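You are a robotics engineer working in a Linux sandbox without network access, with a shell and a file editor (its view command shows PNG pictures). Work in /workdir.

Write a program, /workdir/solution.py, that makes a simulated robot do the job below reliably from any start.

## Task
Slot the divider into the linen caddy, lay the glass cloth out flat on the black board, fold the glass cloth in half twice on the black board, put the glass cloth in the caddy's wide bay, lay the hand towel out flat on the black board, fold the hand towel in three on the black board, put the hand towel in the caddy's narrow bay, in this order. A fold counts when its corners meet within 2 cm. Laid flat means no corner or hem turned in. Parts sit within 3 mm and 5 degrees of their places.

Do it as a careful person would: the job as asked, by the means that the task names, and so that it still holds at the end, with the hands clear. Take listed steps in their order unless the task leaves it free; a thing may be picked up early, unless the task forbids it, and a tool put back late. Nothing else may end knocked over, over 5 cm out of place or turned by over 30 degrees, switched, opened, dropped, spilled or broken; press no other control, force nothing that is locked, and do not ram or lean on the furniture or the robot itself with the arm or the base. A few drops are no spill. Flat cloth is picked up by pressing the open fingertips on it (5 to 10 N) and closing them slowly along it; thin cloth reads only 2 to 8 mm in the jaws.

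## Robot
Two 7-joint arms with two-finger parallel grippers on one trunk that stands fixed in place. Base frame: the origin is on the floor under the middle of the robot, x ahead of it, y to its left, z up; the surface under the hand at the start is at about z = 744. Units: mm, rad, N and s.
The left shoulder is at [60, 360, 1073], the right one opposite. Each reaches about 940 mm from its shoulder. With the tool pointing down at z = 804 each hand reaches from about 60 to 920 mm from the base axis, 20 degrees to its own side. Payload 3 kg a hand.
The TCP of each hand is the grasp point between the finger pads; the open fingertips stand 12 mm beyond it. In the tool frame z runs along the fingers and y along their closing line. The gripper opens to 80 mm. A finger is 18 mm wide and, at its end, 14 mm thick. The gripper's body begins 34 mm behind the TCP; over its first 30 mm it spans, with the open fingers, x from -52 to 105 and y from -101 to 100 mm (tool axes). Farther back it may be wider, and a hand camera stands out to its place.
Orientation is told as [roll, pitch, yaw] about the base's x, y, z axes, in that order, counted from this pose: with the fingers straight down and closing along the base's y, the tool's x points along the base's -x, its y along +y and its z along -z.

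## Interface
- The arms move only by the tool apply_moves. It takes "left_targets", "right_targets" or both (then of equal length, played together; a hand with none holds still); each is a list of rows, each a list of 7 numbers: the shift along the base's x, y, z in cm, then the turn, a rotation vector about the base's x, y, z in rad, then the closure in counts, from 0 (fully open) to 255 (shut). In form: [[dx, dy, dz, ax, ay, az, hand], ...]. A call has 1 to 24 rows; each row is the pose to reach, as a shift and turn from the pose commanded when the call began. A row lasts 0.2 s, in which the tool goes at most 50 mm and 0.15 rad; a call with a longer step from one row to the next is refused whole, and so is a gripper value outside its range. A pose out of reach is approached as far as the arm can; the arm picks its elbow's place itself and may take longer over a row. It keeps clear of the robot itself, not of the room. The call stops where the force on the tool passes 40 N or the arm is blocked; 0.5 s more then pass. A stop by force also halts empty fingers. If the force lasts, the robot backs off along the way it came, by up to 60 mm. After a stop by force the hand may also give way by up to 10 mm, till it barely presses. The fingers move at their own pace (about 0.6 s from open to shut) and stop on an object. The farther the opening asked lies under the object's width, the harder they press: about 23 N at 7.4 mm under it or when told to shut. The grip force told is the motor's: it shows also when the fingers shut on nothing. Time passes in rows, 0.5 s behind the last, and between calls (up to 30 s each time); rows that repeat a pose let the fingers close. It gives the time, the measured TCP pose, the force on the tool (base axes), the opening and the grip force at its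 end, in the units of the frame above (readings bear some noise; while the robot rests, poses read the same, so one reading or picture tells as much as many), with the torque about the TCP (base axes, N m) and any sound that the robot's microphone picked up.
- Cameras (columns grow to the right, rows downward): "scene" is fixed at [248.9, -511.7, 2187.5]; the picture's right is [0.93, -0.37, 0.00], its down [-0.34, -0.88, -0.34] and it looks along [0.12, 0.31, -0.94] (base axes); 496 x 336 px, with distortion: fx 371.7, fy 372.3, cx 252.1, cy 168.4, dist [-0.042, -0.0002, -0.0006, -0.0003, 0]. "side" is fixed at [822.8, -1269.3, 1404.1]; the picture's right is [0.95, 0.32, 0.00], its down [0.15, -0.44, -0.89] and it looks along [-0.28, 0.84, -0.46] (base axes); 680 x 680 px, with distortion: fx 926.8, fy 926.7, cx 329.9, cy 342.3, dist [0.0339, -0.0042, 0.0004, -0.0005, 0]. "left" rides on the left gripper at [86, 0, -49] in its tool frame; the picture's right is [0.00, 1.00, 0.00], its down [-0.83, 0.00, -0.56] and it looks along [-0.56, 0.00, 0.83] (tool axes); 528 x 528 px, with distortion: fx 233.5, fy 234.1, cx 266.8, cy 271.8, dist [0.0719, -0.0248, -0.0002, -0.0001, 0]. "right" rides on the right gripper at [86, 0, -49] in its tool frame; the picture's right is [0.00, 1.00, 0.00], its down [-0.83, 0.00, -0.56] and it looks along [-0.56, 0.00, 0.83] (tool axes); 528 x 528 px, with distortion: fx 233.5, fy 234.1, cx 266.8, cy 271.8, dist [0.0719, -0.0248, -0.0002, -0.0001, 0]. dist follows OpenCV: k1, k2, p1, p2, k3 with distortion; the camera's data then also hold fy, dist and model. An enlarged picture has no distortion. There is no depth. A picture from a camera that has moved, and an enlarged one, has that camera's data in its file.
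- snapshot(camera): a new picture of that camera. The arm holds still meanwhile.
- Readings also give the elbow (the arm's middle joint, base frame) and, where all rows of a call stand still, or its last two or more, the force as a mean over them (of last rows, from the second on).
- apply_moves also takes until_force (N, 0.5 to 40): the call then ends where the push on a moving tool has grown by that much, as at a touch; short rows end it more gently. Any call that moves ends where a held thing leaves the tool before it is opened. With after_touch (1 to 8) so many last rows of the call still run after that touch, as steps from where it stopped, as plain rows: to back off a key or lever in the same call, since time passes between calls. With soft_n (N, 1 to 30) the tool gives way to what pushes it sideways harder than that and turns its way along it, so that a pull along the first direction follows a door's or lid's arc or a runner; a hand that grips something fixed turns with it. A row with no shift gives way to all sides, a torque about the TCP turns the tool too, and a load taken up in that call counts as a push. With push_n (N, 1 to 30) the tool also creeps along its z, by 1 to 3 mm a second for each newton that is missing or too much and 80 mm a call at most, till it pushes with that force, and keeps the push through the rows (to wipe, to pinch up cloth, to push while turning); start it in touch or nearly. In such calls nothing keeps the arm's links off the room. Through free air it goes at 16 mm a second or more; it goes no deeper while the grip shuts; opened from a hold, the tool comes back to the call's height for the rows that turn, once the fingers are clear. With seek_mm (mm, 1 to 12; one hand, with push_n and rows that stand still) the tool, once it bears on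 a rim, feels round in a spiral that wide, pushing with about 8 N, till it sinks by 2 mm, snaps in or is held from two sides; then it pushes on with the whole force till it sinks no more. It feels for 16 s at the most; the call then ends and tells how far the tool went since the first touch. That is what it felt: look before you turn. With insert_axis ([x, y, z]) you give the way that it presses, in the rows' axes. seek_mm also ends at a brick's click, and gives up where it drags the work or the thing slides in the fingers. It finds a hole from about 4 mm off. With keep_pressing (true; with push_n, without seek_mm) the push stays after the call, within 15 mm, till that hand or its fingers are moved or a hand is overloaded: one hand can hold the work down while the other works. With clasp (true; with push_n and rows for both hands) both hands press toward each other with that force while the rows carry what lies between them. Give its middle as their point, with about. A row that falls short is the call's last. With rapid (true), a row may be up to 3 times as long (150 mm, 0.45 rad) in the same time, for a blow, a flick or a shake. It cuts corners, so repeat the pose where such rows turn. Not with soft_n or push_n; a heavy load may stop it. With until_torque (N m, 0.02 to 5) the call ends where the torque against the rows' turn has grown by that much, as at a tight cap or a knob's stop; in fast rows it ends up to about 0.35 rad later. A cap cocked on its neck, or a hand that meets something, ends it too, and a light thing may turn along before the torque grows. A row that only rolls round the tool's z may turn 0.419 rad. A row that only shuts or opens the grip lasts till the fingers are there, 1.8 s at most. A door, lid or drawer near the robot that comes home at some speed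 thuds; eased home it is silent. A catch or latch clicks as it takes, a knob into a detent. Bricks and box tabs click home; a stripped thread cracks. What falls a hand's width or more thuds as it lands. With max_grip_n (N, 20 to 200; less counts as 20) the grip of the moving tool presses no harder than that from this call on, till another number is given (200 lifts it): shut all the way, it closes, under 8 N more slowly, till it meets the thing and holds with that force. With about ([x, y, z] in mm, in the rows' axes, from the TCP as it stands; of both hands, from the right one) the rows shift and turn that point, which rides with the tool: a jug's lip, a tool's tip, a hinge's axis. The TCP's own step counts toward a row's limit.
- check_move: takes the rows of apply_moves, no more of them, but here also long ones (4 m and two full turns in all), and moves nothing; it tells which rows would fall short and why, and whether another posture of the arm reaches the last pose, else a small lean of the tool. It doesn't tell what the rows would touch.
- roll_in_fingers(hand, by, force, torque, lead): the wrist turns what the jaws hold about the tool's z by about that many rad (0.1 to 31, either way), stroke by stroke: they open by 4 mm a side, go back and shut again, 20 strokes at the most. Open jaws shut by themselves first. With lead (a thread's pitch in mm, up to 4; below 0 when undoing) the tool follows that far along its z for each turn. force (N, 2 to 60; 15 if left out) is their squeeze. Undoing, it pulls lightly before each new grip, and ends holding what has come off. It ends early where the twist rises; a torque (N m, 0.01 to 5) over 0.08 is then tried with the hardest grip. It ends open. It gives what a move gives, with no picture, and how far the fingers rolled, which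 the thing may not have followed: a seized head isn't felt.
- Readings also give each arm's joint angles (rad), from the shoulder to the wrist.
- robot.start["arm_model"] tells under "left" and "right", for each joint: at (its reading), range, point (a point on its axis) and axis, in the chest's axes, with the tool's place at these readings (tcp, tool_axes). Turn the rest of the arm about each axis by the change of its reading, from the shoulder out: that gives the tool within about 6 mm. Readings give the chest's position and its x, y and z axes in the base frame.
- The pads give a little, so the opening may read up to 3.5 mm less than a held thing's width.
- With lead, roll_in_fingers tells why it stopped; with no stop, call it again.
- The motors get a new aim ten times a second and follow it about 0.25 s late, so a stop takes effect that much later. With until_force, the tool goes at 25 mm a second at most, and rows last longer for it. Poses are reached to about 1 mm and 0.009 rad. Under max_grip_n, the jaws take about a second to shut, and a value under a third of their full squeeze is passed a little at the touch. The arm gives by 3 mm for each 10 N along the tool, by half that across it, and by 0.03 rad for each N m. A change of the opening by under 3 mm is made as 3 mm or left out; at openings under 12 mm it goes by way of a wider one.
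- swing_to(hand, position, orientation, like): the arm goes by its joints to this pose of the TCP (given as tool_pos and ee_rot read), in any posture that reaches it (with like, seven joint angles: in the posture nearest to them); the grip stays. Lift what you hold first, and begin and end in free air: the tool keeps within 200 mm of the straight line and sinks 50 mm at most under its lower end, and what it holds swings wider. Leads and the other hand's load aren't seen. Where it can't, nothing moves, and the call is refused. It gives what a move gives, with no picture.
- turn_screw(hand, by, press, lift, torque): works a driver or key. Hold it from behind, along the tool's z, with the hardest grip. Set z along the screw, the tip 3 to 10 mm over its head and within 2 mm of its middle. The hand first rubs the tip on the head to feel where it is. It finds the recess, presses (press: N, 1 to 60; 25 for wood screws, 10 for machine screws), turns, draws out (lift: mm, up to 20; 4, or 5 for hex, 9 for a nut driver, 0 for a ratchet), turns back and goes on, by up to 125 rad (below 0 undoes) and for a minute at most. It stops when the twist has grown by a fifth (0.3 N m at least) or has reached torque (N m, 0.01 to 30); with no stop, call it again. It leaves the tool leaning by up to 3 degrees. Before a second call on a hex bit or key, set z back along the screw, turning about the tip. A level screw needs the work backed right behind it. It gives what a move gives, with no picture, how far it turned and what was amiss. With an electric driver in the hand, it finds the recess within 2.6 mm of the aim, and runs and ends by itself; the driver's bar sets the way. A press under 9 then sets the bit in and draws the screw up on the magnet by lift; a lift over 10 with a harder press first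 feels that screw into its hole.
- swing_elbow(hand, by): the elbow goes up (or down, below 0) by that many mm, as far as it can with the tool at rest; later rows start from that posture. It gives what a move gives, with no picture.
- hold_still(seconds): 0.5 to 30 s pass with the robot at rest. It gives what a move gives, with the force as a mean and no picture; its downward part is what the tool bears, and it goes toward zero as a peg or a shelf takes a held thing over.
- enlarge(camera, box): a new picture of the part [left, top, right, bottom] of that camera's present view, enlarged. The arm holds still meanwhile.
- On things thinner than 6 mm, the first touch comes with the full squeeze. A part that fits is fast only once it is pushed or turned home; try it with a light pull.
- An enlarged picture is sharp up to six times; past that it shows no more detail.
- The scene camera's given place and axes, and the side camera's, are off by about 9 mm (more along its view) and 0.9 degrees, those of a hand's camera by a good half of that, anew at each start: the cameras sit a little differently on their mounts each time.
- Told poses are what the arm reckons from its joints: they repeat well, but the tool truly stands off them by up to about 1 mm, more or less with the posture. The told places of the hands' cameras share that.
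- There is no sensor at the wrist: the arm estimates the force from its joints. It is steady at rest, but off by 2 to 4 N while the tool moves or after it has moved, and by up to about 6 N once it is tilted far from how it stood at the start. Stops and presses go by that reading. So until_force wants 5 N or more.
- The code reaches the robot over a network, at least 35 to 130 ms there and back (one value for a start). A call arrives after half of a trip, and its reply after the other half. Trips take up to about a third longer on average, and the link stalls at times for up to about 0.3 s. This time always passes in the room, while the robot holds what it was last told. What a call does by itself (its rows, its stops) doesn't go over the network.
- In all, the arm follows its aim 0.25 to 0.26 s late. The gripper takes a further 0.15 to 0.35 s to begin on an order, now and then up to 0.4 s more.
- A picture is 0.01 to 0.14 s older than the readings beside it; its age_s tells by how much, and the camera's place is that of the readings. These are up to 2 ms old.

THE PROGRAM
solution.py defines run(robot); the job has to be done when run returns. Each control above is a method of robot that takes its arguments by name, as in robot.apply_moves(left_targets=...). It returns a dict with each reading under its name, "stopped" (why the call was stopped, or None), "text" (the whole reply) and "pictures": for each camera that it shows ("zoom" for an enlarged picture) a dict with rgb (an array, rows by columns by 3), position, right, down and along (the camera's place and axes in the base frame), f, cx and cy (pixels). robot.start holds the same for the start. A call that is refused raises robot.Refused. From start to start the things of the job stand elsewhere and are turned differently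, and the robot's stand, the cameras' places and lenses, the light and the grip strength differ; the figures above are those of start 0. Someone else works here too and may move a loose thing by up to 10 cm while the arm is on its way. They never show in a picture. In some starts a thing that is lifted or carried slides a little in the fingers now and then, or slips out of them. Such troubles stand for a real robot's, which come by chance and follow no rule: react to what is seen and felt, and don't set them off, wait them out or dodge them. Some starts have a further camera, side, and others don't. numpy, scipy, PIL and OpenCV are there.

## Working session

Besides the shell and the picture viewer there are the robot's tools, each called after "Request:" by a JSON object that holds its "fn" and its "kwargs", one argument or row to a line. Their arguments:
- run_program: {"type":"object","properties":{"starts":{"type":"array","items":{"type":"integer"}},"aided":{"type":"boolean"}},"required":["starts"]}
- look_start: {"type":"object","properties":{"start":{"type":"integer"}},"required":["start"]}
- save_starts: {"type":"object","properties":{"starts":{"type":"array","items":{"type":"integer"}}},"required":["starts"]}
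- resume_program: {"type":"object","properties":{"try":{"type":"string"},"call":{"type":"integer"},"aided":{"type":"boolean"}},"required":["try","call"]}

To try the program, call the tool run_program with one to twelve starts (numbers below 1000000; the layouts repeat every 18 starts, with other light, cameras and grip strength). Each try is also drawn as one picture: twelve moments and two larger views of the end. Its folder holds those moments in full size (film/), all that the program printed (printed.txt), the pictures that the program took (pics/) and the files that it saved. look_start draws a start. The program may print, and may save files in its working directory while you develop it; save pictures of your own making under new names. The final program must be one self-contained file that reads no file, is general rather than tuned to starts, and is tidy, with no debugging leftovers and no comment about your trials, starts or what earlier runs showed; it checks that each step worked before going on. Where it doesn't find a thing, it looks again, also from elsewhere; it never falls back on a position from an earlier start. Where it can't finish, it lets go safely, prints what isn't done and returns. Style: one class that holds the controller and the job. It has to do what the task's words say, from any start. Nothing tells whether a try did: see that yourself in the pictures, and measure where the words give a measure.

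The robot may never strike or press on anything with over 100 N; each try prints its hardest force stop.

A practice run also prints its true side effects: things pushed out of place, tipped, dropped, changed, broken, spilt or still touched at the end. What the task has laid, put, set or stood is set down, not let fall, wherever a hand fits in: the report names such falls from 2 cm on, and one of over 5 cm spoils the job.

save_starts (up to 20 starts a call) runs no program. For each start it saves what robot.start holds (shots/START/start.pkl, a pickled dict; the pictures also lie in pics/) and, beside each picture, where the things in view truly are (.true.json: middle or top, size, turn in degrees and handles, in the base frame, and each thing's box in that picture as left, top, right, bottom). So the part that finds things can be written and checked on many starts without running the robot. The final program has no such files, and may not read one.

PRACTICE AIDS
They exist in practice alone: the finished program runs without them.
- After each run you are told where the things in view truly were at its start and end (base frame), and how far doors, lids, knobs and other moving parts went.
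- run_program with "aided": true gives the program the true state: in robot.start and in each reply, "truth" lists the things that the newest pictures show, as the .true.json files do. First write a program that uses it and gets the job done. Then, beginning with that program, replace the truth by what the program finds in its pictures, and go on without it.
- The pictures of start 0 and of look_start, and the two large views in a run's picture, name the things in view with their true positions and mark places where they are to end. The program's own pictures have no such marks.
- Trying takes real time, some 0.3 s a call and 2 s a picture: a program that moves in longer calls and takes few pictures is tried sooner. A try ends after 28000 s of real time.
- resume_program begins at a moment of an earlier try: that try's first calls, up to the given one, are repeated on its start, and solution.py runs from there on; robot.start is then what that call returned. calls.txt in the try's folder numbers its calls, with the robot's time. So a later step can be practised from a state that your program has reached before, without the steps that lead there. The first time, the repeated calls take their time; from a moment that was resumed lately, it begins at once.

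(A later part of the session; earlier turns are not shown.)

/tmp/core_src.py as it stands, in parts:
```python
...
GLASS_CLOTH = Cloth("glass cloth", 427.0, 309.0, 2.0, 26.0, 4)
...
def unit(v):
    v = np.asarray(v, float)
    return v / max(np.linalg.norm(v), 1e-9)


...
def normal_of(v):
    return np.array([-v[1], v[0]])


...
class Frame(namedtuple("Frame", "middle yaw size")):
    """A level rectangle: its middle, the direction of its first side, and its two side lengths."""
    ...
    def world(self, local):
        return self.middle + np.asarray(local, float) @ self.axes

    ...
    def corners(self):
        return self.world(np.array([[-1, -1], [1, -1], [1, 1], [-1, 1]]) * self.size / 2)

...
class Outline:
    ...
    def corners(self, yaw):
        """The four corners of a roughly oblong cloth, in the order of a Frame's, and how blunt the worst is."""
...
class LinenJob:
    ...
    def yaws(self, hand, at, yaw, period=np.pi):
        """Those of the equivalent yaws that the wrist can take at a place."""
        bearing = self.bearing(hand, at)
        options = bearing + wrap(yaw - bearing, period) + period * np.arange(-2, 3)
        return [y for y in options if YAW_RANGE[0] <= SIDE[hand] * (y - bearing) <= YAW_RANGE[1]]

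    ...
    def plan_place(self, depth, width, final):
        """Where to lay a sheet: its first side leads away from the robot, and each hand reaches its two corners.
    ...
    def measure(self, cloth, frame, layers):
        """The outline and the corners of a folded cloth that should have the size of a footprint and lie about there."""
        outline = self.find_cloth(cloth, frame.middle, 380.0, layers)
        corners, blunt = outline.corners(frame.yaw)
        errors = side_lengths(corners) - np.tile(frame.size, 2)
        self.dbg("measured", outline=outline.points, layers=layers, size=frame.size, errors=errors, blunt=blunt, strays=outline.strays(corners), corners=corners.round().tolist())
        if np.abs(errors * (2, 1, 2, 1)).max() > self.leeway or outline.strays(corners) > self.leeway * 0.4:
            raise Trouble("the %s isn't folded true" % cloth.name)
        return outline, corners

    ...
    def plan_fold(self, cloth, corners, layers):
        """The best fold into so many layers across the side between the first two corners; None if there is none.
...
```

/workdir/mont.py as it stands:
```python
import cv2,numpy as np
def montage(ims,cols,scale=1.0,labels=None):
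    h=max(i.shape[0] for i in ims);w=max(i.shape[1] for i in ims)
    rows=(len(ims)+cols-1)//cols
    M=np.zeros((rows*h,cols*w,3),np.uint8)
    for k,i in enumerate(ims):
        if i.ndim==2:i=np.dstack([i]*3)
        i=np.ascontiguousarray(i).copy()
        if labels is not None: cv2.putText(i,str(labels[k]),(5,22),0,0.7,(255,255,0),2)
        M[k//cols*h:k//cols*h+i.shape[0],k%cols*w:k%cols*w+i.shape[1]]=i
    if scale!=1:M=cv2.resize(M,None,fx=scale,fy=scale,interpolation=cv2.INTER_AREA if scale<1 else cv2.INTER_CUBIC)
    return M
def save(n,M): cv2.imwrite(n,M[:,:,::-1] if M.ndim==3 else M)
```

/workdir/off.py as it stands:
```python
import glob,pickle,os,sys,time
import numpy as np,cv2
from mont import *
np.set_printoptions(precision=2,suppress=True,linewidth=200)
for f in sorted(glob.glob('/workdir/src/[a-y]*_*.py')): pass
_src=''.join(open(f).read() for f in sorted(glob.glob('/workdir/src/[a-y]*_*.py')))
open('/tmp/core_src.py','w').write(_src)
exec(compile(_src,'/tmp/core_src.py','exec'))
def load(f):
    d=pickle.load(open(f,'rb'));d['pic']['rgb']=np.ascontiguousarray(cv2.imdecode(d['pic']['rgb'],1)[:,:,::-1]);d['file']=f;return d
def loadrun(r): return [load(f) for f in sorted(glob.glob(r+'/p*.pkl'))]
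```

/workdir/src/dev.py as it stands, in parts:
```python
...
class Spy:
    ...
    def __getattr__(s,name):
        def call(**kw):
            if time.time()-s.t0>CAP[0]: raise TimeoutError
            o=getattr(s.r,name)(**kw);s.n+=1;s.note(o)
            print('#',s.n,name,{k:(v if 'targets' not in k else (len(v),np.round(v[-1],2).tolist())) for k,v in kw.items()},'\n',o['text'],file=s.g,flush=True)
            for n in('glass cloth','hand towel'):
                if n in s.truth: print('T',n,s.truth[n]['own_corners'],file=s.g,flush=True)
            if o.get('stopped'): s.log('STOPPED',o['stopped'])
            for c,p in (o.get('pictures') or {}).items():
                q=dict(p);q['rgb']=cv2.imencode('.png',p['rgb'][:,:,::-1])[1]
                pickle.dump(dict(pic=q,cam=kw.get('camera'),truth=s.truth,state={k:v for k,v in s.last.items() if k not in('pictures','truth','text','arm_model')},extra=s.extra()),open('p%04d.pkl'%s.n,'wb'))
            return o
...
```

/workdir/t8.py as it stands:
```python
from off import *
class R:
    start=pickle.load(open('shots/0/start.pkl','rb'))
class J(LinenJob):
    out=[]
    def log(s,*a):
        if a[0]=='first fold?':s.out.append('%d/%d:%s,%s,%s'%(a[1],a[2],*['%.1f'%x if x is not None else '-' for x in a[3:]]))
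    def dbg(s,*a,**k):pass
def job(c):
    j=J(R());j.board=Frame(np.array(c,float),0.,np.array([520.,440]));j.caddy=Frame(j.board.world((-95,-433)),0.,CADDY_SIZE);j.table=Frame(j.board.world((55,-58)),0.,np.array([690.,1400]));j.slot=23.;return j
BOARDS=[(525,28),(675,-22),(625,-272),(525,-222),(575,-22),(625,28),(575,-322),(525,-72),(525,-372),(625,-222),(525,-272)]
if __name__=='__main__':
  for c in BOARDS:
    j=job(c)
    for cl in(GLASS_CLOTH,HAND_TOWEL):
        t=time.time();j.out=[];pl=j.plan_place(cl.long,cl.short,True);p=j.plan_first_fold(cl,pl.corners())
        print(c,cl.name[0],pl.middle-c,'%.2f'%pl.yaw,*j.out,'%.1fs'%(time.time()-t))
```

```bash
cd /workdir && cat src/b2_cloth.py src/d_look.py
```

```text
def prism_mask(view, frame, low, high):
    """The pixels that a box with this footprint covers."""
    rim = np.vstack([points for _, _, points, _ in frame_sides(frame, 15.0, 0.0)])
    pixels = np.vstack([view.pixels(rim, z) for z in (low, high)])
    hull = cv2.convexHull(np.clip(pixels, -20000, 20000).round().astype(np.int32))
    return cv2.fillConvexPoly(np.zeros(view.size[::-1], np.uint8), hull, 1) > 0


def cloth_likeness(rgb, cloth):
    """For each pixel, above 0 where it has the cloth's colours; the table's green is taken to read 100."""
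    red, green, blue = np.moveaxis(rgb, -1, 0)
    if cloth is HAND_TOWEL:
        return (blue - np.maximum(red, green)) / (blue + 12) - 0.2
    scarlet = (red - green - 2 * np.abs(green - blue)) / (red + 12)
    pale = np.minimum((red + green) / 200 - 0.92, 3 * (0.24 - np.ptp(rgb, axis=-1) / (rgb.max(axis=-1) + 1)))
    pale = np.minimum(pale, 3 * (0.12 - greenness(rgb)))
    return np.maximum(np.maximum(scarlet - 0.25, pale), np.minimum(red / 100 - 0.9, scarlet))


def cloth_shade(rgb, cloth):
    """A shade that drops sharply from the cloth to the board, in light and in shadow."""
    if cloth is HAND_TOWEL:
        return 1.5 * cloth_likeness(rgb, cloth)
    return np.log(rgb[..., 0] + 8) + 0.6 * np.maximum(redness(rgb) - 0.1, 0)


def hem_seen(view, cloth, board, expected, outward, lines, reach=90.0):
    """How far beyond a point the cloth's outermost edge lies, on those of some lines beside it that show one."""
    ticks = np.arange(-reach, reach + 1)
    grid = expected[:2] + ticks[:, None, None] * outward + lines
    colours = cv2.blur(view.colours(grid, expected[2]), (3, 2))
    seen = view.shows(grid, expected[2]) & (board.outside(grid) < 18)
    shade = cloth_shade(colours, cloth)
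    inner, outer = np.minimum(shade[2:-6], shade[:-8]), np.maximum(shade[6:-2], shade[8:])
    edges = (inner > np.maximum(outer + 0.17, 0)) & seen[:-8] & seen[8:] & seen[len(seen) // 2] & ~is_green(colours[:-8])
    return [ticks[np.flatnonzero(line)[-1] + 2] for line in edges.T if line.any()]


def corner_seen(view, cloth, board, expected, ways):
    """How far a corner of the cloth lies from a point, in the two directions that lead out of the cloth; nan if unseen."""
    def edge(outward, along, lines):
        found = hem_seen(view, cloth, board, expected, outward, np.outer(lines, along))
        return np.median(found) if len(found) > 5 else np.nan

    ahead = edge(*ways, np.arange(-50.0, 0.0))
    return np.array([ahead, np.nan if np.isnan(ahead) else edge(*ways[::-1], ahead + np.arange(-20.0, -4.0))])


def trace_edge(view, start, end, z, slack):
    """Follow the plainest edge that leads from within slack of one place to within slack of another.

    Returns its points, 3 mm apart, and for each whether an edge shows there.
    """
    along = unit(end - start)
    runs, offsets = np.arange(0, np.linalg.norm(end - start)), np.arange(-45.0, 46.0)
    grid = start + runs[:, None, None] * along + offsets[:, None] * normal_of(along)
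    slope = np.abs(ndimage.gaussian_filter(np.log(view.colours(grid, z)[..., 2] + 8), (2.0, 1.0), order=(0, 1)))[::3]
    cost = -np.minimum(slope / 0.03, 1) - 0.3 * np.minimum(slope / 0.2, 1)
    cost[[0, -1]] += 1000 * (np.abs(offsets) > slack)
    total, steps = cost[0], []
    for row in cost[1:]:
        options = np.stack([np.r_[np.inf, total[:-1]] + 0.12, total, np.r_[total[1:], np.inf] + 0.12])
        steps.append(options.argmin(axis=0) - 1)
        total = options.min(axis=0) + row
    path = [int(np.argmin(total))]
    for step in steps[::-1]:
        path.append(path[-1] + step[path[-1]])
    cells = np.arange(len(path)), path[::-1]
    return grid[::3][cells], slope[cells] > 0.018


class Outline:
    """The outline of a lying cloth, anticlockwise in steps of 1 mm."""

    def __init__(self, view, pixels, z, whole):
        points = view.on_level(pixels, z)
        area = cv2.contourArea(points.astype(np.float32), oriented=True)
        loop = np.vstack([points, points[:1]])[::1 if area > 0 else -1]
        run = np.concatenate([[0], np.cumsum(np.linalg.norm(np.diff(loop, axis=0), axis=1))])
        self.points = np.stack([np.interp(np.arange(0, run[-1]), run, loop[:, k]) for k in (0, 1)], -1)
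        self.view, self.z, self.area, self.whole = view, z, abs(area), whole
        moments = cv2.moments(self.points.astype(np.float32))
        self.middle = np.array([moments["m10"], moments["m01"]]) / moments["m00"]

    @staticmethod
    def find(view, cloth, table, caddy, layers=1):
        """The cloth's outline on the table or in the caddy; None if the view doesn't show it."""
        likeness = cloth_likeness(cv2.GaussianBlur(view.rgb, (0, 0), 0.7), cloth)
        allowed = prism_mask(view, table._replace(size=table.size - 10), TABLE_Z, TABLE_Z)
        likeness -= 0.18 * (cloth is GLASS_CLOTH) * prism_mask(view, caddy._replace(size=caddy.size + 10), TABLE_Z, RIM_Z)
        height, width = allowed.shape
        last_row = min(view.centre[1] + view.last_row * view.focal[1], height)
        allowed[int(last_row):] = False
        likeness = cv2.resize(np.where(allowed, likeness, -0.3).astype(np.float32), None, fx=2, fy=2)
        mask = largest(opened(ndimage.binary_fill_holes(closed(opened(likeness > 0, 1), 3)), 2))
        if mask.sum() < 300:
            return None
        contour = max(cv2.findContours(mask.astype(np.uint8), cv2.RETR_EXTERNAL, cv2.CHAIN_APPROX_NONE)[0], key=len)
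        pixels = ndimage.gaussian_filter1d(contour[:, 0] / 2 - 0.25, 1.5, axis=0, mode="wrap")
        whole = bool(np.all((pixels > 2) & (pixels < (width - 3, last_row - 3))))
        outline = Outline(view, pixels, BOARD_Z + 0.85 * loft(cloth, layers), whole)
        return outline if outline.area > 5000 else None

    def is_oblong(self, cloth):
        return self.area > 0.74 * cloth.long * cloth.short

    def edges_shown(self, view, cloth):
        """For each point of the outline that is in another view, whether the cloth ends near it there too."""
        along = np.roll(self.points, -8, axis=0) - np.roll(self.points, 8, axis=0)
        grid = self.points[:, None] + np.array([[0.7], [-0.7]]) * normal_of(along.T).T[:, None]
        colours = cv2.blur(view.colours(grid, self.z), (1, 9))
        inner, outer = cloth_shade(colours, cloth).T
        return ((inner > outer + 0.17) & ~is_green(colours[:, 0]))[view.shows(grid, self.z).all(axis=1)]

    def edge(self, index, way, length):
        """The line that fits the outline on one side of a point: a point, its direction, the worst misfit."""
        part = self.points[(index + way * np.arange(length // 5, length)) % len(self.points)]
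        middle = part.mean(axis=0)
        along = np.linalg.svd(part - middle, full_matrices=False)[2][0]
        along = along * np.sign(along @ (part[-1] - part[0]))
        return middle, along, float(np.abs((part - middle) @ normal_of(along)).max())

    def wedge(self, index, length):
        """The wedge of two lines at a point: its apex, directions, angle and how far the outline falls short of it."""
        (first, one, rough_one), (second, two, rough_two) = self.edge(index, -1, length), self.edge(index, 1, length)
        angle = float(np.arccos(np.clip(one @ two, -1, 1)))
        if not 0.7 < angle < 2.3:
            return self.points[index], (one, two), angle, np.inf
        apex = first + one * np.linalg.solve(np.array([one, -two]).T, second - first)[0]
        return apex, (one, two), angle, max(np.linalg.norm(self.points - apex, axis=1).min(), 1.5 * rough_one, 1.5 * rough_two)

    def tips(self, oblong):
        """The outline's points; an open corner is square, between straight hems, and but in an oblong outline sharp."""
        def bend(span):
            back, ahead = self.points - np.roll(self.points, span, 0), np.roll(self.points, -span, 0) - self.points
            return wrap(np.arctan2(*ahead.T[::-1]) - np.arctan2(*back.T[::-1]))

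        sharp = bend(6) + bend(14) + bend(30)
        tips = []
        for index in np.flatnonzero((sharp == ndimage.maximum_filter1d(sharp, 51, mode="wrap")) & (sharp > 1.8)):
            apex, edges, angle, blunt = self.wedge(index, 28)
            wide = [unit(self.points[(index + way * 50) % len(self.points)] - self.points[index]) for way in (-1, 1)]
            spread = float(np.arccos(np.clip(wide[0] @ wide[1], -1, 1)))
            square = float(np.exp(-((angle - np.pi / 2) / 0.3) ** 2 - ((spread - np.pi / 2) / 0.3) ** 2
                                  - (max(blunt - 1.8, 0) / 1.5) ** 2))
            tips.append(Tip(apex, edges, spread, square) if square > 0.4 else Tip(self.points[index], wide, spread, square))
            apex, edges, angle, blunt = self.wedge(index, 90)
            if oblong and square <= 0.4 and blunt < 18 and abs(angle - np.pi / 2) < 0.4:
                tips[-1] = Tip(apex, edges, angle, 0.8 - blunt / 50, max(np.linalg.norm(self.points - apex, axis=1).min() - 3, 0))
        return tips

    def span(self, xy, way, reach=60):
        """From where to where the cloth extends along a line through a point in it, over a finger's width."""
        offsets = self.points - xy
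        along = (offsets @ way)[(np.abs(offsets @ normal_of(way)) < 10) & (np.abs(offsets @ way) < reach)]
        if (along < 0).sum() < 16 or (along > 0).sum() < 16:
            return -reach, reach
        return along.min(), along.max()

    def corners(self, yaw):
        """The four corners of a roughly oblong cloth, in the order of a Frame's, and how blunt the worst is."""
        frame = Frame.around(self.points, yaw)
        corners, worst = [], 0.0
        for way in Frame(np.zeros(2), frame.yaw, np.ones(2)).corners():
            index = int(np.argmax(self.points @ way))
            apex = self.wedge(index, 55)[0]
            blunt = np.linalg.norm(self.points - apex, axis=1).min()
            corners.append(apex if blunt < 25 else self.points[index])
            worst = max(worst, blunt)
        return np.array(corners), float(worst)

    def strays(self, corners):
        """How far the outline strays from the straight lines between corners."""
        ring = corners.astype(np.float32)
        return max(abs(cv2.pointPolygonTest(ring, (float(x), float(y)), True)) for x, y in self.points[::4])


def side_lengths(corners):
    return np.linalg.norm(np.roll(corners, -1, axis=0) - corners, axis=1)

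    # ------------------------------------------------------------------ looking

    def picture(self, camera):
        """A new view, its colours scaled so that the board is neutral and the table's green reads 100."""
        view = View(self.robot.snapshot(camera=camera)["pictures"][camera], self.mount.get(camera), self.tint.get(camera, 1.0))
        if self.tint:
            rgb = view.rgb
            top = is_green(cv2.blur(rgb, (5, 5))) & prism_mask(view, self.table, TABLE_Z, TABLE_Z)
            if top.sum() > 200:
                view.gain = view.gain * 100 / np.percentile(rgb[top][:, 1], 60)
        return view

    def enlarged(self, camera, view, points, z, margin):
        """A closer view of the part of a view that holds these points."""
        pixels = np.vstack([view.pixels(points + margin * heading(a), z) for a in np.arange(8) * np.pi / 4])
        box = np.concatenate([np.clip(pixels.min(axis=0), 0, view.size), np.clip(pixels.max(axis=0), 0, view.size)])
        reply = self.robot.enlarge(camera=camera, box=[int(v) for v in box])
        return View(reply["pictures"]["zoom"], self.mount.get(camera), view.gain)

    def view_pose(self, hand, target, height, twists=(0.0, 0.5, -0.5)):
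        """A pose from which a hand's camera looks down on a place, and how far it has to stand off."""
        bearing = self.bearing(hand, target)
        for back in (0, -40, 40, -80, 80, -120, 120, -160, 160, 200, 240, 280, 320, 360, 400, 450, 500, 600):
            for tilt in (0.35, 0.2, 0.05):
                for yaw in bearing - SIDE[hand] * np.array(twists):
                    eye = target - heading(yaw) * height * np.tan(0.37 - tilt) - heading(bearing) * back
                    aside = back * np.cos(yaw - bearing) / height
                    pose = self.camera_pose(hand, at_height(eye, BOARD_Z + height), yaw, tilt - 0.8 * np.arctan(aside))
                    if self.reaches(hand, pose):
                        return pose, float(np.linalg.norm(eye - target))
        raise Trouble("no view of a place from the %s hand" % hand)

    def look(self, hand, target, height, twists=(0.0, 0.5, -0.5)):
        self.travel({hand: self.view_pose(hand, target, height, twists)[0]})
        return self.picture(hand)

    def overview(self):
        self.travel({})
        return self.picture("scene")

    def find_workplace(self):
        """Find table, board and caddy, and true up the hand cameras on the board's edges."""
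        scene = self.overview()
        self.table, rough, self.caddy = survey(scene)
        for hand, place in (("right", (550, -350)), ("right", (550, -650)), ("left", (550, 100))):
            if rough is None or self.caddy is None:
                table, board, caddy = survey(self.look(hand, np.array(place), 560))
                self.table, rough, self.caddy = self.table or table, rough or board, self.caddy or caddy
        if rough is None or self.caddy is None:
            raise Trouble("the board or the caddy isn't seen")
        shots = [(hand, self.robot.start["pictures"][hand]) for hand in HANDS]
        for hand, offset, height, twist in (("left", (0, 0), 430, 0.0), ("left", (-170, 170), 230, 1.2),
                                            ("left", (60, 190), 260, -1.0), ("right", (0, 0), 430, 0.0),
                                            ("right", (-170, 130), 220, 1.4), ("right", (170, -170), 220, 2.4),
                                            ("right", (170, -170), 220, -1.2)):
            shots.append((hand, self.look(hand, rough.world(offset), height, (twist,)).picture))
        self.tint = {hand: tint_of([View(p, self.mount[hand]) for h, p in shots if h == hand], rough) for hand in HANDS}
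        self.tint["scene"] = tint_of([scene], rough)
        self.board, self.mount, misfit = calibrate(shots, rough, self.mount, self.tint)
        self.log("calibrated", self.board, misfit, self.tint)
        if misfit > 1:
            raise Trouble("the board's edges aren't seen clearly")
        shift = self.board.corners()[2] - rough.corners()[2]
        self.table = self.table._replace(middle=self.table.middle + shift, yaw=self.board.yaw)
        self.caddy = self.squared(self.caddy._replace(middle=self.caddy.middle + shift))

    @staticmethod
    def squared(caddy):
        """A rough footprint of the caddy with its true size, the first side along the slot."""
        return caddy.facing(caddy.yaw + np.pi / 2 * np.argmin(caddy.size))._replace(size=CADDY_SIZE)

    def level(self, xy, margin=0.0):
        """The height of what lies under the highest of some points."""
        return BOARD_Z if np.min(self.board.outside(xy)) < margin else TABLE_Z

    def hand_for(self, xy):
        return min(HANDS, key=lambda hand: np.linalg.norm(xy - self.shoulder[hand][:2]))

    def above(self, hand, frame, z, yaw=None):
        """The pose over a thing's middle with the jaws across its first side, as near to a yaw as can be."""
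        yaw = self.bearing(hand, frame.middle) - 0.5 * SIDE[hand] if yaw is None else yaw
        at = at_height(frame.middle, z)
        return Pose(at, min(self.yaws(hand, at, frame.yaw), key=lambda y: abs(y - yaw)), 80.0, self.lean_for(hand, at))

    def look_along(self, hand, frame):
        """A view from over a thing's first axis that shows both its ends."""
        pose = self.above(hand, frame, RIM_Z + 270)
        at = pose.at - at_height(50 * heading(pose.yaw), 0.0)
        self.travel({hand: pose._replace(at=at, lean=self.lean_for(hand, at))})
        return self.picture(hand)

    def find_caddy(self):
        """Measure the caddy from straight above; returns the view."""
        for attempt in range(5):
            view = self.look_along(self.hand_for(self.caddy.middle), self.caddy)
            caddy, support = fit_box(view, self.caddy, (110.0, 40.0, 10.0, 4.0), CADDY_LOOKS)
            self.log("caddy", caddy, support.tolist())
            moved = np.linalg.norm(caddy.middle - self.caddy.middle)
            if support.max(axis=1).min() >= 10:
                self.caddy = caddy
                if moved < 25 and (support.min() >= 6 or attempt > 1):
                    return view
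            else:
                self.caddy = self.squared(survey(self.overview())[2] or self.caddy)
        raise Trouble("the caddy isn't seen clearly")

    def find_cloth(self, cloth, near=None, height=470.0, layers=1):
        """The cloth's outline, seen from above by a hand; it is sought near a place first, then everywhere."""
        places = [near, None] + [self.table.world((x, y)) for y in (450, 0, -450) for x in (-120, 120)]
        for place in places[near is None:]:
            if place is None:
                rough = Outline.find(self.overview(), cloth, self.table, self.caddy)
                if rough is None:
                    continue
                place = rough.middle
            for rise in (0.0, 50.0, 90.0):
                hand = min(HANDS, key=lambda h: self.view_pose(h, place, height + rise)[1]
                           + 0.05 * np.linalg.norm(place - self.shoulder[h][:2]))
                view = self.look(hand, place, height + rise)
                outline = Outline.find(view, cloth, self.table, self.caddy, layers)
                other = Outline.find(view, HAND_TOWEL, self.table, self.caddy) if cloth is GLASS_CLOTH else None
                if other and (other.whole or self.heap is None):
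                    self.heap = Frame.around(other.points)
                if outline is None:
                    break
                place = Frame.around(outline.points).middle
                if outline.whole:
                    close = self.enlarged(hand, view, outline.points, BOARD_Z, 25.0)
                    self.untwist()
                    return Outline.find(close, cloth, self.table, self.caddy, layers) or outline
        raise Trouble("the %s isn't seen" % cloth.name)
```

```bash
cd /workdir && cat > f1.py <<'E'
from off import *
# first folds: lower corners seen / true, and result
for run in sorted(glob.glob('runs/'+sys.argv[1])):
    fs=sorted(glob.glob(run+'/d*.pkl'));D=[pickle.load(open(f,'rb')) for f in fs];last=None
    for i,d in enumerate(D):
        if d['tag']=='look':last=d
        if d['tag']=='measured':last=None
        if d['tag']=='fold up' and last:
            C=np.array(d['truth']['own_corners']);o=np.argsort(C[:,2]);lo=o[:2];s=np.array(d['seen'])
            L=np.array(last['truth']['own_corners'])
            txt='%s %d %s flatW%.0f lowW%.0f z%s seen a%s s%s dw%.0f'%(run[5:].replace('_start','_'),d['n'],d['truth']['name'][0],np.linalg.norm((L[lo[0]]-L[lo[1]])[:2]),np.linalg.norm((C[lo[0]]-C[lo[1]])[:2]),(C[lo,2]-744).round().astype(int),s[:,0].round(),s[:,1].round(),s[0,1]-s[1,1])
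            m=next((x for x in D[i:] if x['tag'] in('measured','look')),None)
            if m and m['tag']=='measured':
                M=np.array(m['truth']['own_corners']);u=unit((M[lo[0]]-M[lo[1]])[:2]);w=normal_of(u);w*=np.sign(w@(M[lo[0],:2]-m['outline'].mean(0)))
                for k,sg in zip(lo,(1,-1)):
                    t=min(o[2:],key=lambda j:np.linalg.norm(M[j]-M[k]));e=M[t]-M[k];txt+=' | %3.0f %3.0f %2.0f'%(e[:2]@w,sg*e[:2]@u,e[2])
                txt+=' err%s'%m['errors'].round().astype(int)
            print(txt)
E
python3 f1.py '091*'
```

```text
(no output)
```

```bash
cd /workdir && ls runs/091_start69*/ | grep '^d' | tr '\n' ' '; grep "DBG fold" runs/091_start69*/log.txt | cut -c1-220 | head
```

```text
d0047_look.pkl d0047_pair.pkl d0062_look.pkl d0062_pair.pkl d0069_taut.pkl d0079_look.pkl d0079_pair.pkl d0100_look.pkl d0100_pair.pkl d0108_taut.pkl d0119_look.pkl d0119_pair.pkl d0126_taut.pkl d0132_look.pkl d0132_pair.pkl d0139_taut.pkl d0149_look.pkl d0152_pair.pkl d0159_taut.pkl d0162_fold_top.pkl d0165_fold_top.pkl d0166_fold_down.pkl d0175_measured.pkl d0185_measured.pkl d0188_pair.pkl d0196_behind.pkl d0204_measured.pkl d0207_pair.pkl d0215_behind.pkl d0216_behind.pkl d0217_taut.pkl d0220_fold_top.pkl d0223_fold_top.pkl d0224_fold_down.pkl d0235_measured.pkl d0237_pair.pkl d0243_peeled.pkl d0246_carry.pkl d0248_carry.pkl d0250_carry.pkl d0255_stowed.pkl d0260_look.pkl d0260_pair.pkl d0271_look.pkl d0271_pair.pkl d0284_look.pkl d0284_pair.pkl d0293_taut.pkl d0301_look.pkl d0301_pair.pkl d0309_taut.pkl d0317_look.pkl d0317_pair.pkl d0324_taut.pkl d0330_look.pkl d0333_pair.pkl d0341_taut.pkl d0344_fold_top.pkl d0347_fold_top.pkl d0348_fold_down.pkl d0356_measured.pkl d0364_measured.pkl d0367_pair.pkl d0375_taut.pkl d0378_fold_top.pkl d0381_fold_top.pkl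 d0382_fold_down.pkl d0391_measured.pkl d0393_pair.pkl d0399_peeled.pkl d0402_carry.pkl d0404_carry.pkl d0406_carry.pkl d0411_stowed.pkl [162 284|1122] DBG fold top {'seen': [[10.0, 3.0], [2.0, -7.5]]} [[657, -47, 928], [661, -341, 929], [454, -358, 745], [448, -46, 745]] 0.57
[165 288|1145] DBG fold top {'seen': [[-4.0, 2.0], [0.0, -4.0]]} [[475, -51, 780], [489, -346, 782], [454, -358, 745], [448, -46, 745]] 0.5
[166 290|1152] DBG fold down {'way': array([-1., -0.]), 'w': [2.6, 1.9]} [[470, -53, 767], [478, -346, 768], [462, -362, 745], [444, -44, 745]] 0.5
[220 369|1481] DBG fold top {'seen': [[-14.0, 26.0], [-4.0, 28.0]]} [[574, -343, 884], [549, -250, 753], [485, -229, 749], [581, -332, 868]] 0.28
[223 372|1504] DBG fold top {'seen': [[1.0, 2.0], [0.0, -0.5]]} [[503, -249, 783], [550, -250, 750], [486, -230, 753], [510, -238, 767]] 0.25
[224 373|1512] DBG fold down {'way': array([-0.8,  0.6]), 'w': [2.6, 2.6]} [[495, -242, 768], [552, -247, 748], [490, -219, 753], [502, -231, 752]] 0.25
[344 590|2254] DBG fold top {'seen': [[23.5, -21.0], [9.0, -28.0]]} [[385, -69, 751], [432, -312, 747], [660, -256, 837], [633, -26, 844]] 0.75
[347 593|2266] DBG fold top {'seen': [[-5.0, 6.0], [-3.0, -4.0]]} [[387, -67, 751], [432, -310, 747], [579, -290, 774], [539, -62, 782]] 0.67
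[348 594|2271] DBG fold down {'way': array([-1. , -0.1]), 'w': [2.6, 3.2]} [[386, -67, 751], [432, -310, 747], [571, -290, 760], [531, -63, 771]] 0.66
[378 633|2383] DBG fold top {'seen': [[0.0, 7.0], [-7.0, -3.0]]} [[514, -45, 853], [535, -275, 853], [521, -292, 760], [511, -59, 776]] 0.37
```

```bash
cd /workdir && sed -i "s/if d\['tag'\]=='fold up' and last:/if d['tag'] in('fold up','fold top') and last:/; s/^            print(txt)/            print(txt);last=None/" f1.py && python3 f1.py '091*'; python3 f1.py '082*'
```

```text
091_54 186 g flatW309 lowW304 z[ 3 12] seen a[19.  4.] s[-8. -4.] dw-4 | -15  -6 14 |  -3  -3  9 err[-8  1  3 19]
091_57 242 g flatW309 lowW309 z[1 1] seen a[ 6. 11.] s[5. 1.] dw4 |   8 -10  6 |  -2  -4 13 err[-1  0 -4 13]
091_58 182 g flatW315 lowW312 z[ 8 15] seen a[14. 35.] s[20. 21.] dw-1 |  -5  -7  7 |  -3  -2  5 err[ 1  0 -1  6]
091_59 193 g flatW302 lowW308 z[1 1] seen a[26. 12.] s[-16. -14.] dw-2 | -30  -1  6 |  -8  -2 13 err[-1 -4  1 13]
091_60 140 g flatW318 lowW316 z[1 3] seen a[37. 33.] s[ 6. -6.] dw12 |  -5  -7  8 | -14  -6  9 err[ 1 11  2 12]
091_62 137 g flatW313 lowW303 z[1 1] seen a[-6. 27.] s[18. 20.] dw-2 |   6  -3 18 |   4 -11  4 err[-30   1   0  14]
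091_64 185 g flatW294 lowW266 z[1 9] seen a[34. -2.] s[-22.   6.] dw-28 |  26  37 10 |  -9 -15  3 err[-42   1   2  12]
091_65 233 g flatW315 lowW312 z[1 1] seen a[22. 17.] s[10. -0.] dw10 | -30 -10 25 | -31  -3 10 err[-14  14 -14  23]
091_69 162 g flatW314 lowW312 z[1 1] seen a[10.  2.] s[ 3. -8.] dw10 |   3 -10 10 |   2  -4 12 err[ 3  9 -3 19]
091_69 344 h flatW248 lowW248 z[3 7] seen a[24.  9.] s[-21. -28.] dw7 | -118  10 15 | -103 -22  2 err[-17   6  -4  10]
091_70 219 g flatW313 lowW311 z[ 1 12] seen a[29. 24.] s[6. 7.] dw-2 |   6  -5 14 | -11 -13  2 err[ 2 -6 -1 10]
```

```bash
cd /workdir && cat > t19.py <<'E'
from t8 import *
for c in((525,-372),(575,-322)):
    j=job(c);cl=GLASS_CLOTH;j.heap=Frame(j.board.world((170,380)),0.,np.array([190.,220]))
    A=j.plan_place(cl.long,cl.short,True)
    og=j.arch_stages
    def st(a):
        r=list(og(a));print(c,a.way.round(1),{h:round(y,1) for h,y in a.yaws.items()},a.goals['right'].round(),[x and [round(float(np.linalg.norm(p.lean)),2) for p in x.values()] for x in r]);return r
    j.arch_stages=st
    p=j.plan_fold(cl,A.corners(),2)
    print(j.caddy.corners().round().tolist())
    break
E
python3 t19.py | cut -c1-200
```

```text
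(525, -372) [-1.  -0.1] {'left': np.float64(-4.6), 'right': np.float64(-1.4)} [ 350. -525.  748.] [None, None, None, [0.61, 0.61], None, [0.61, 0.61]]
(525, -372) [-1.  -0.1] {'left': np.float64(-4.6), 'right': np.float64(1.7)} [ 350. -525.  748.] [None, None, None, [0.61, 0.61], None, [0.6, 0.54]]
(525, -372) [-1.  -0.1] {'left': np.float64(-1.4), 'right': np.float64(-1.4)} [ 350. -525.  748.] [[0.0, 0.0], [0.6, 0.6], [0.61, 0.61], [0.61, 0.61], None, [0.6, 0.54]]
(525, -372) [-1.  -0.1] {'left': np.float64(-1.4), 'right': np.float64(1.7)} [ 350. -525.  748.] [[0.0, 0.0], [0.6, 0.6], [0.61, 0.61], [0.61, 0.61], None, [0.6, 0.54]]
(525, -372) [-1.  -0.1] {'left': np.float64(-4.6), 'right': np.float64(-1.4)} [ 389. -519.  748.] [None, None, None, None, None, [0.61, 0.61]]
(525, -372) [-1.  -0.1] {'left': np.float64(-4.6), 'right': np.float64(1.7)} [ 389. -519.  748.] [None, None, None, None, None, [0.6, 0.6]]
(525, -372) [-1.  -0.1] {'left': np.float64(-1.4), 'right': np.float64(-1.4)} [ 389. -519.  748.] [[0.0, 0.0], [0.6, 0.6], [0.61, 0.61], [0.61, 0.61], None, [0.61, 0.61]]
(525, -372) [-1.  -0.1] {'left': np.float64(-1.4), 'right': np.float64(1.7)} [ 389. -519.  748.] [[0.0, 0.0], [0.6, 0.6], [0.61, 0.61], [0.61, 0.61], None, [0.6, 0.6]]
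(525, -372) [-1.  -0.1] {'left': np.float64(-4.6), 'right': np.float64(-1.4)} [ 429. -513.  748.] [None, None, None, None, None, None]
(525, -372) [-1.  -0.1] {'left': np.float64(-4.6), 'right': np.float64(1.7)} [ 429. -513.  748.] [None, None, None, None, None, None]
(525, -372) [-1.  -0.1] {'left': np.float64(-1.4), 'right': np.float64(-1.4)} [ 429. -513.  748.] [[0.0, 0.0], [0.6, 0.6], [0.61, 0.61], [0.61, 0.61], None, [0.61, 0.61]]
(525, -372) [-1.  -0.1] {'left': np.float64(-1.4), 'right': np.float64(1.7)} [ 429. -513.  748.] [[0.0, 0.0], [0.6, 0.6], [0.61, 0.61], [0.61, 0.61], None, [0.6, 0.6]]
(525, -372) [-1.  -0.1] {'left': np.float64(-4.6), 'right': np.float64(-1.4)} [ 468. -507.  748.] [None, None, None, None, None, None]
(525, -372) [-1.  -0.1] {'left': np.float64(-4.6), 'right': np.float64(1.7)} [ 468. -507.  748.] [None, None, None, None, None, None]
(525, -372) [-1.  -0.1] {'left': np.float64(-1.4), 'right': np.float64(-1.4)} [ 468. -507.  748.] [[0.04, 0.0], [0.6, 0.6], [0.6, 0.6], [0.61, 0.61], None, [0.61, 0.61]]
(525, -372) [-1.  -0.1] {'left': np.float64(-1.4), 'right': np.float64(1.7)} [ 468. -507.  748.] [[0.04, 0.0], [0.6, 0.6], [0.6, 0.6], [0.61, 0.61], None, [0.6, 0.6]]
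[[277.0, -992.0], [583.0, -992.0], [583.0, -618.0], [277.0, -618.0]]
```

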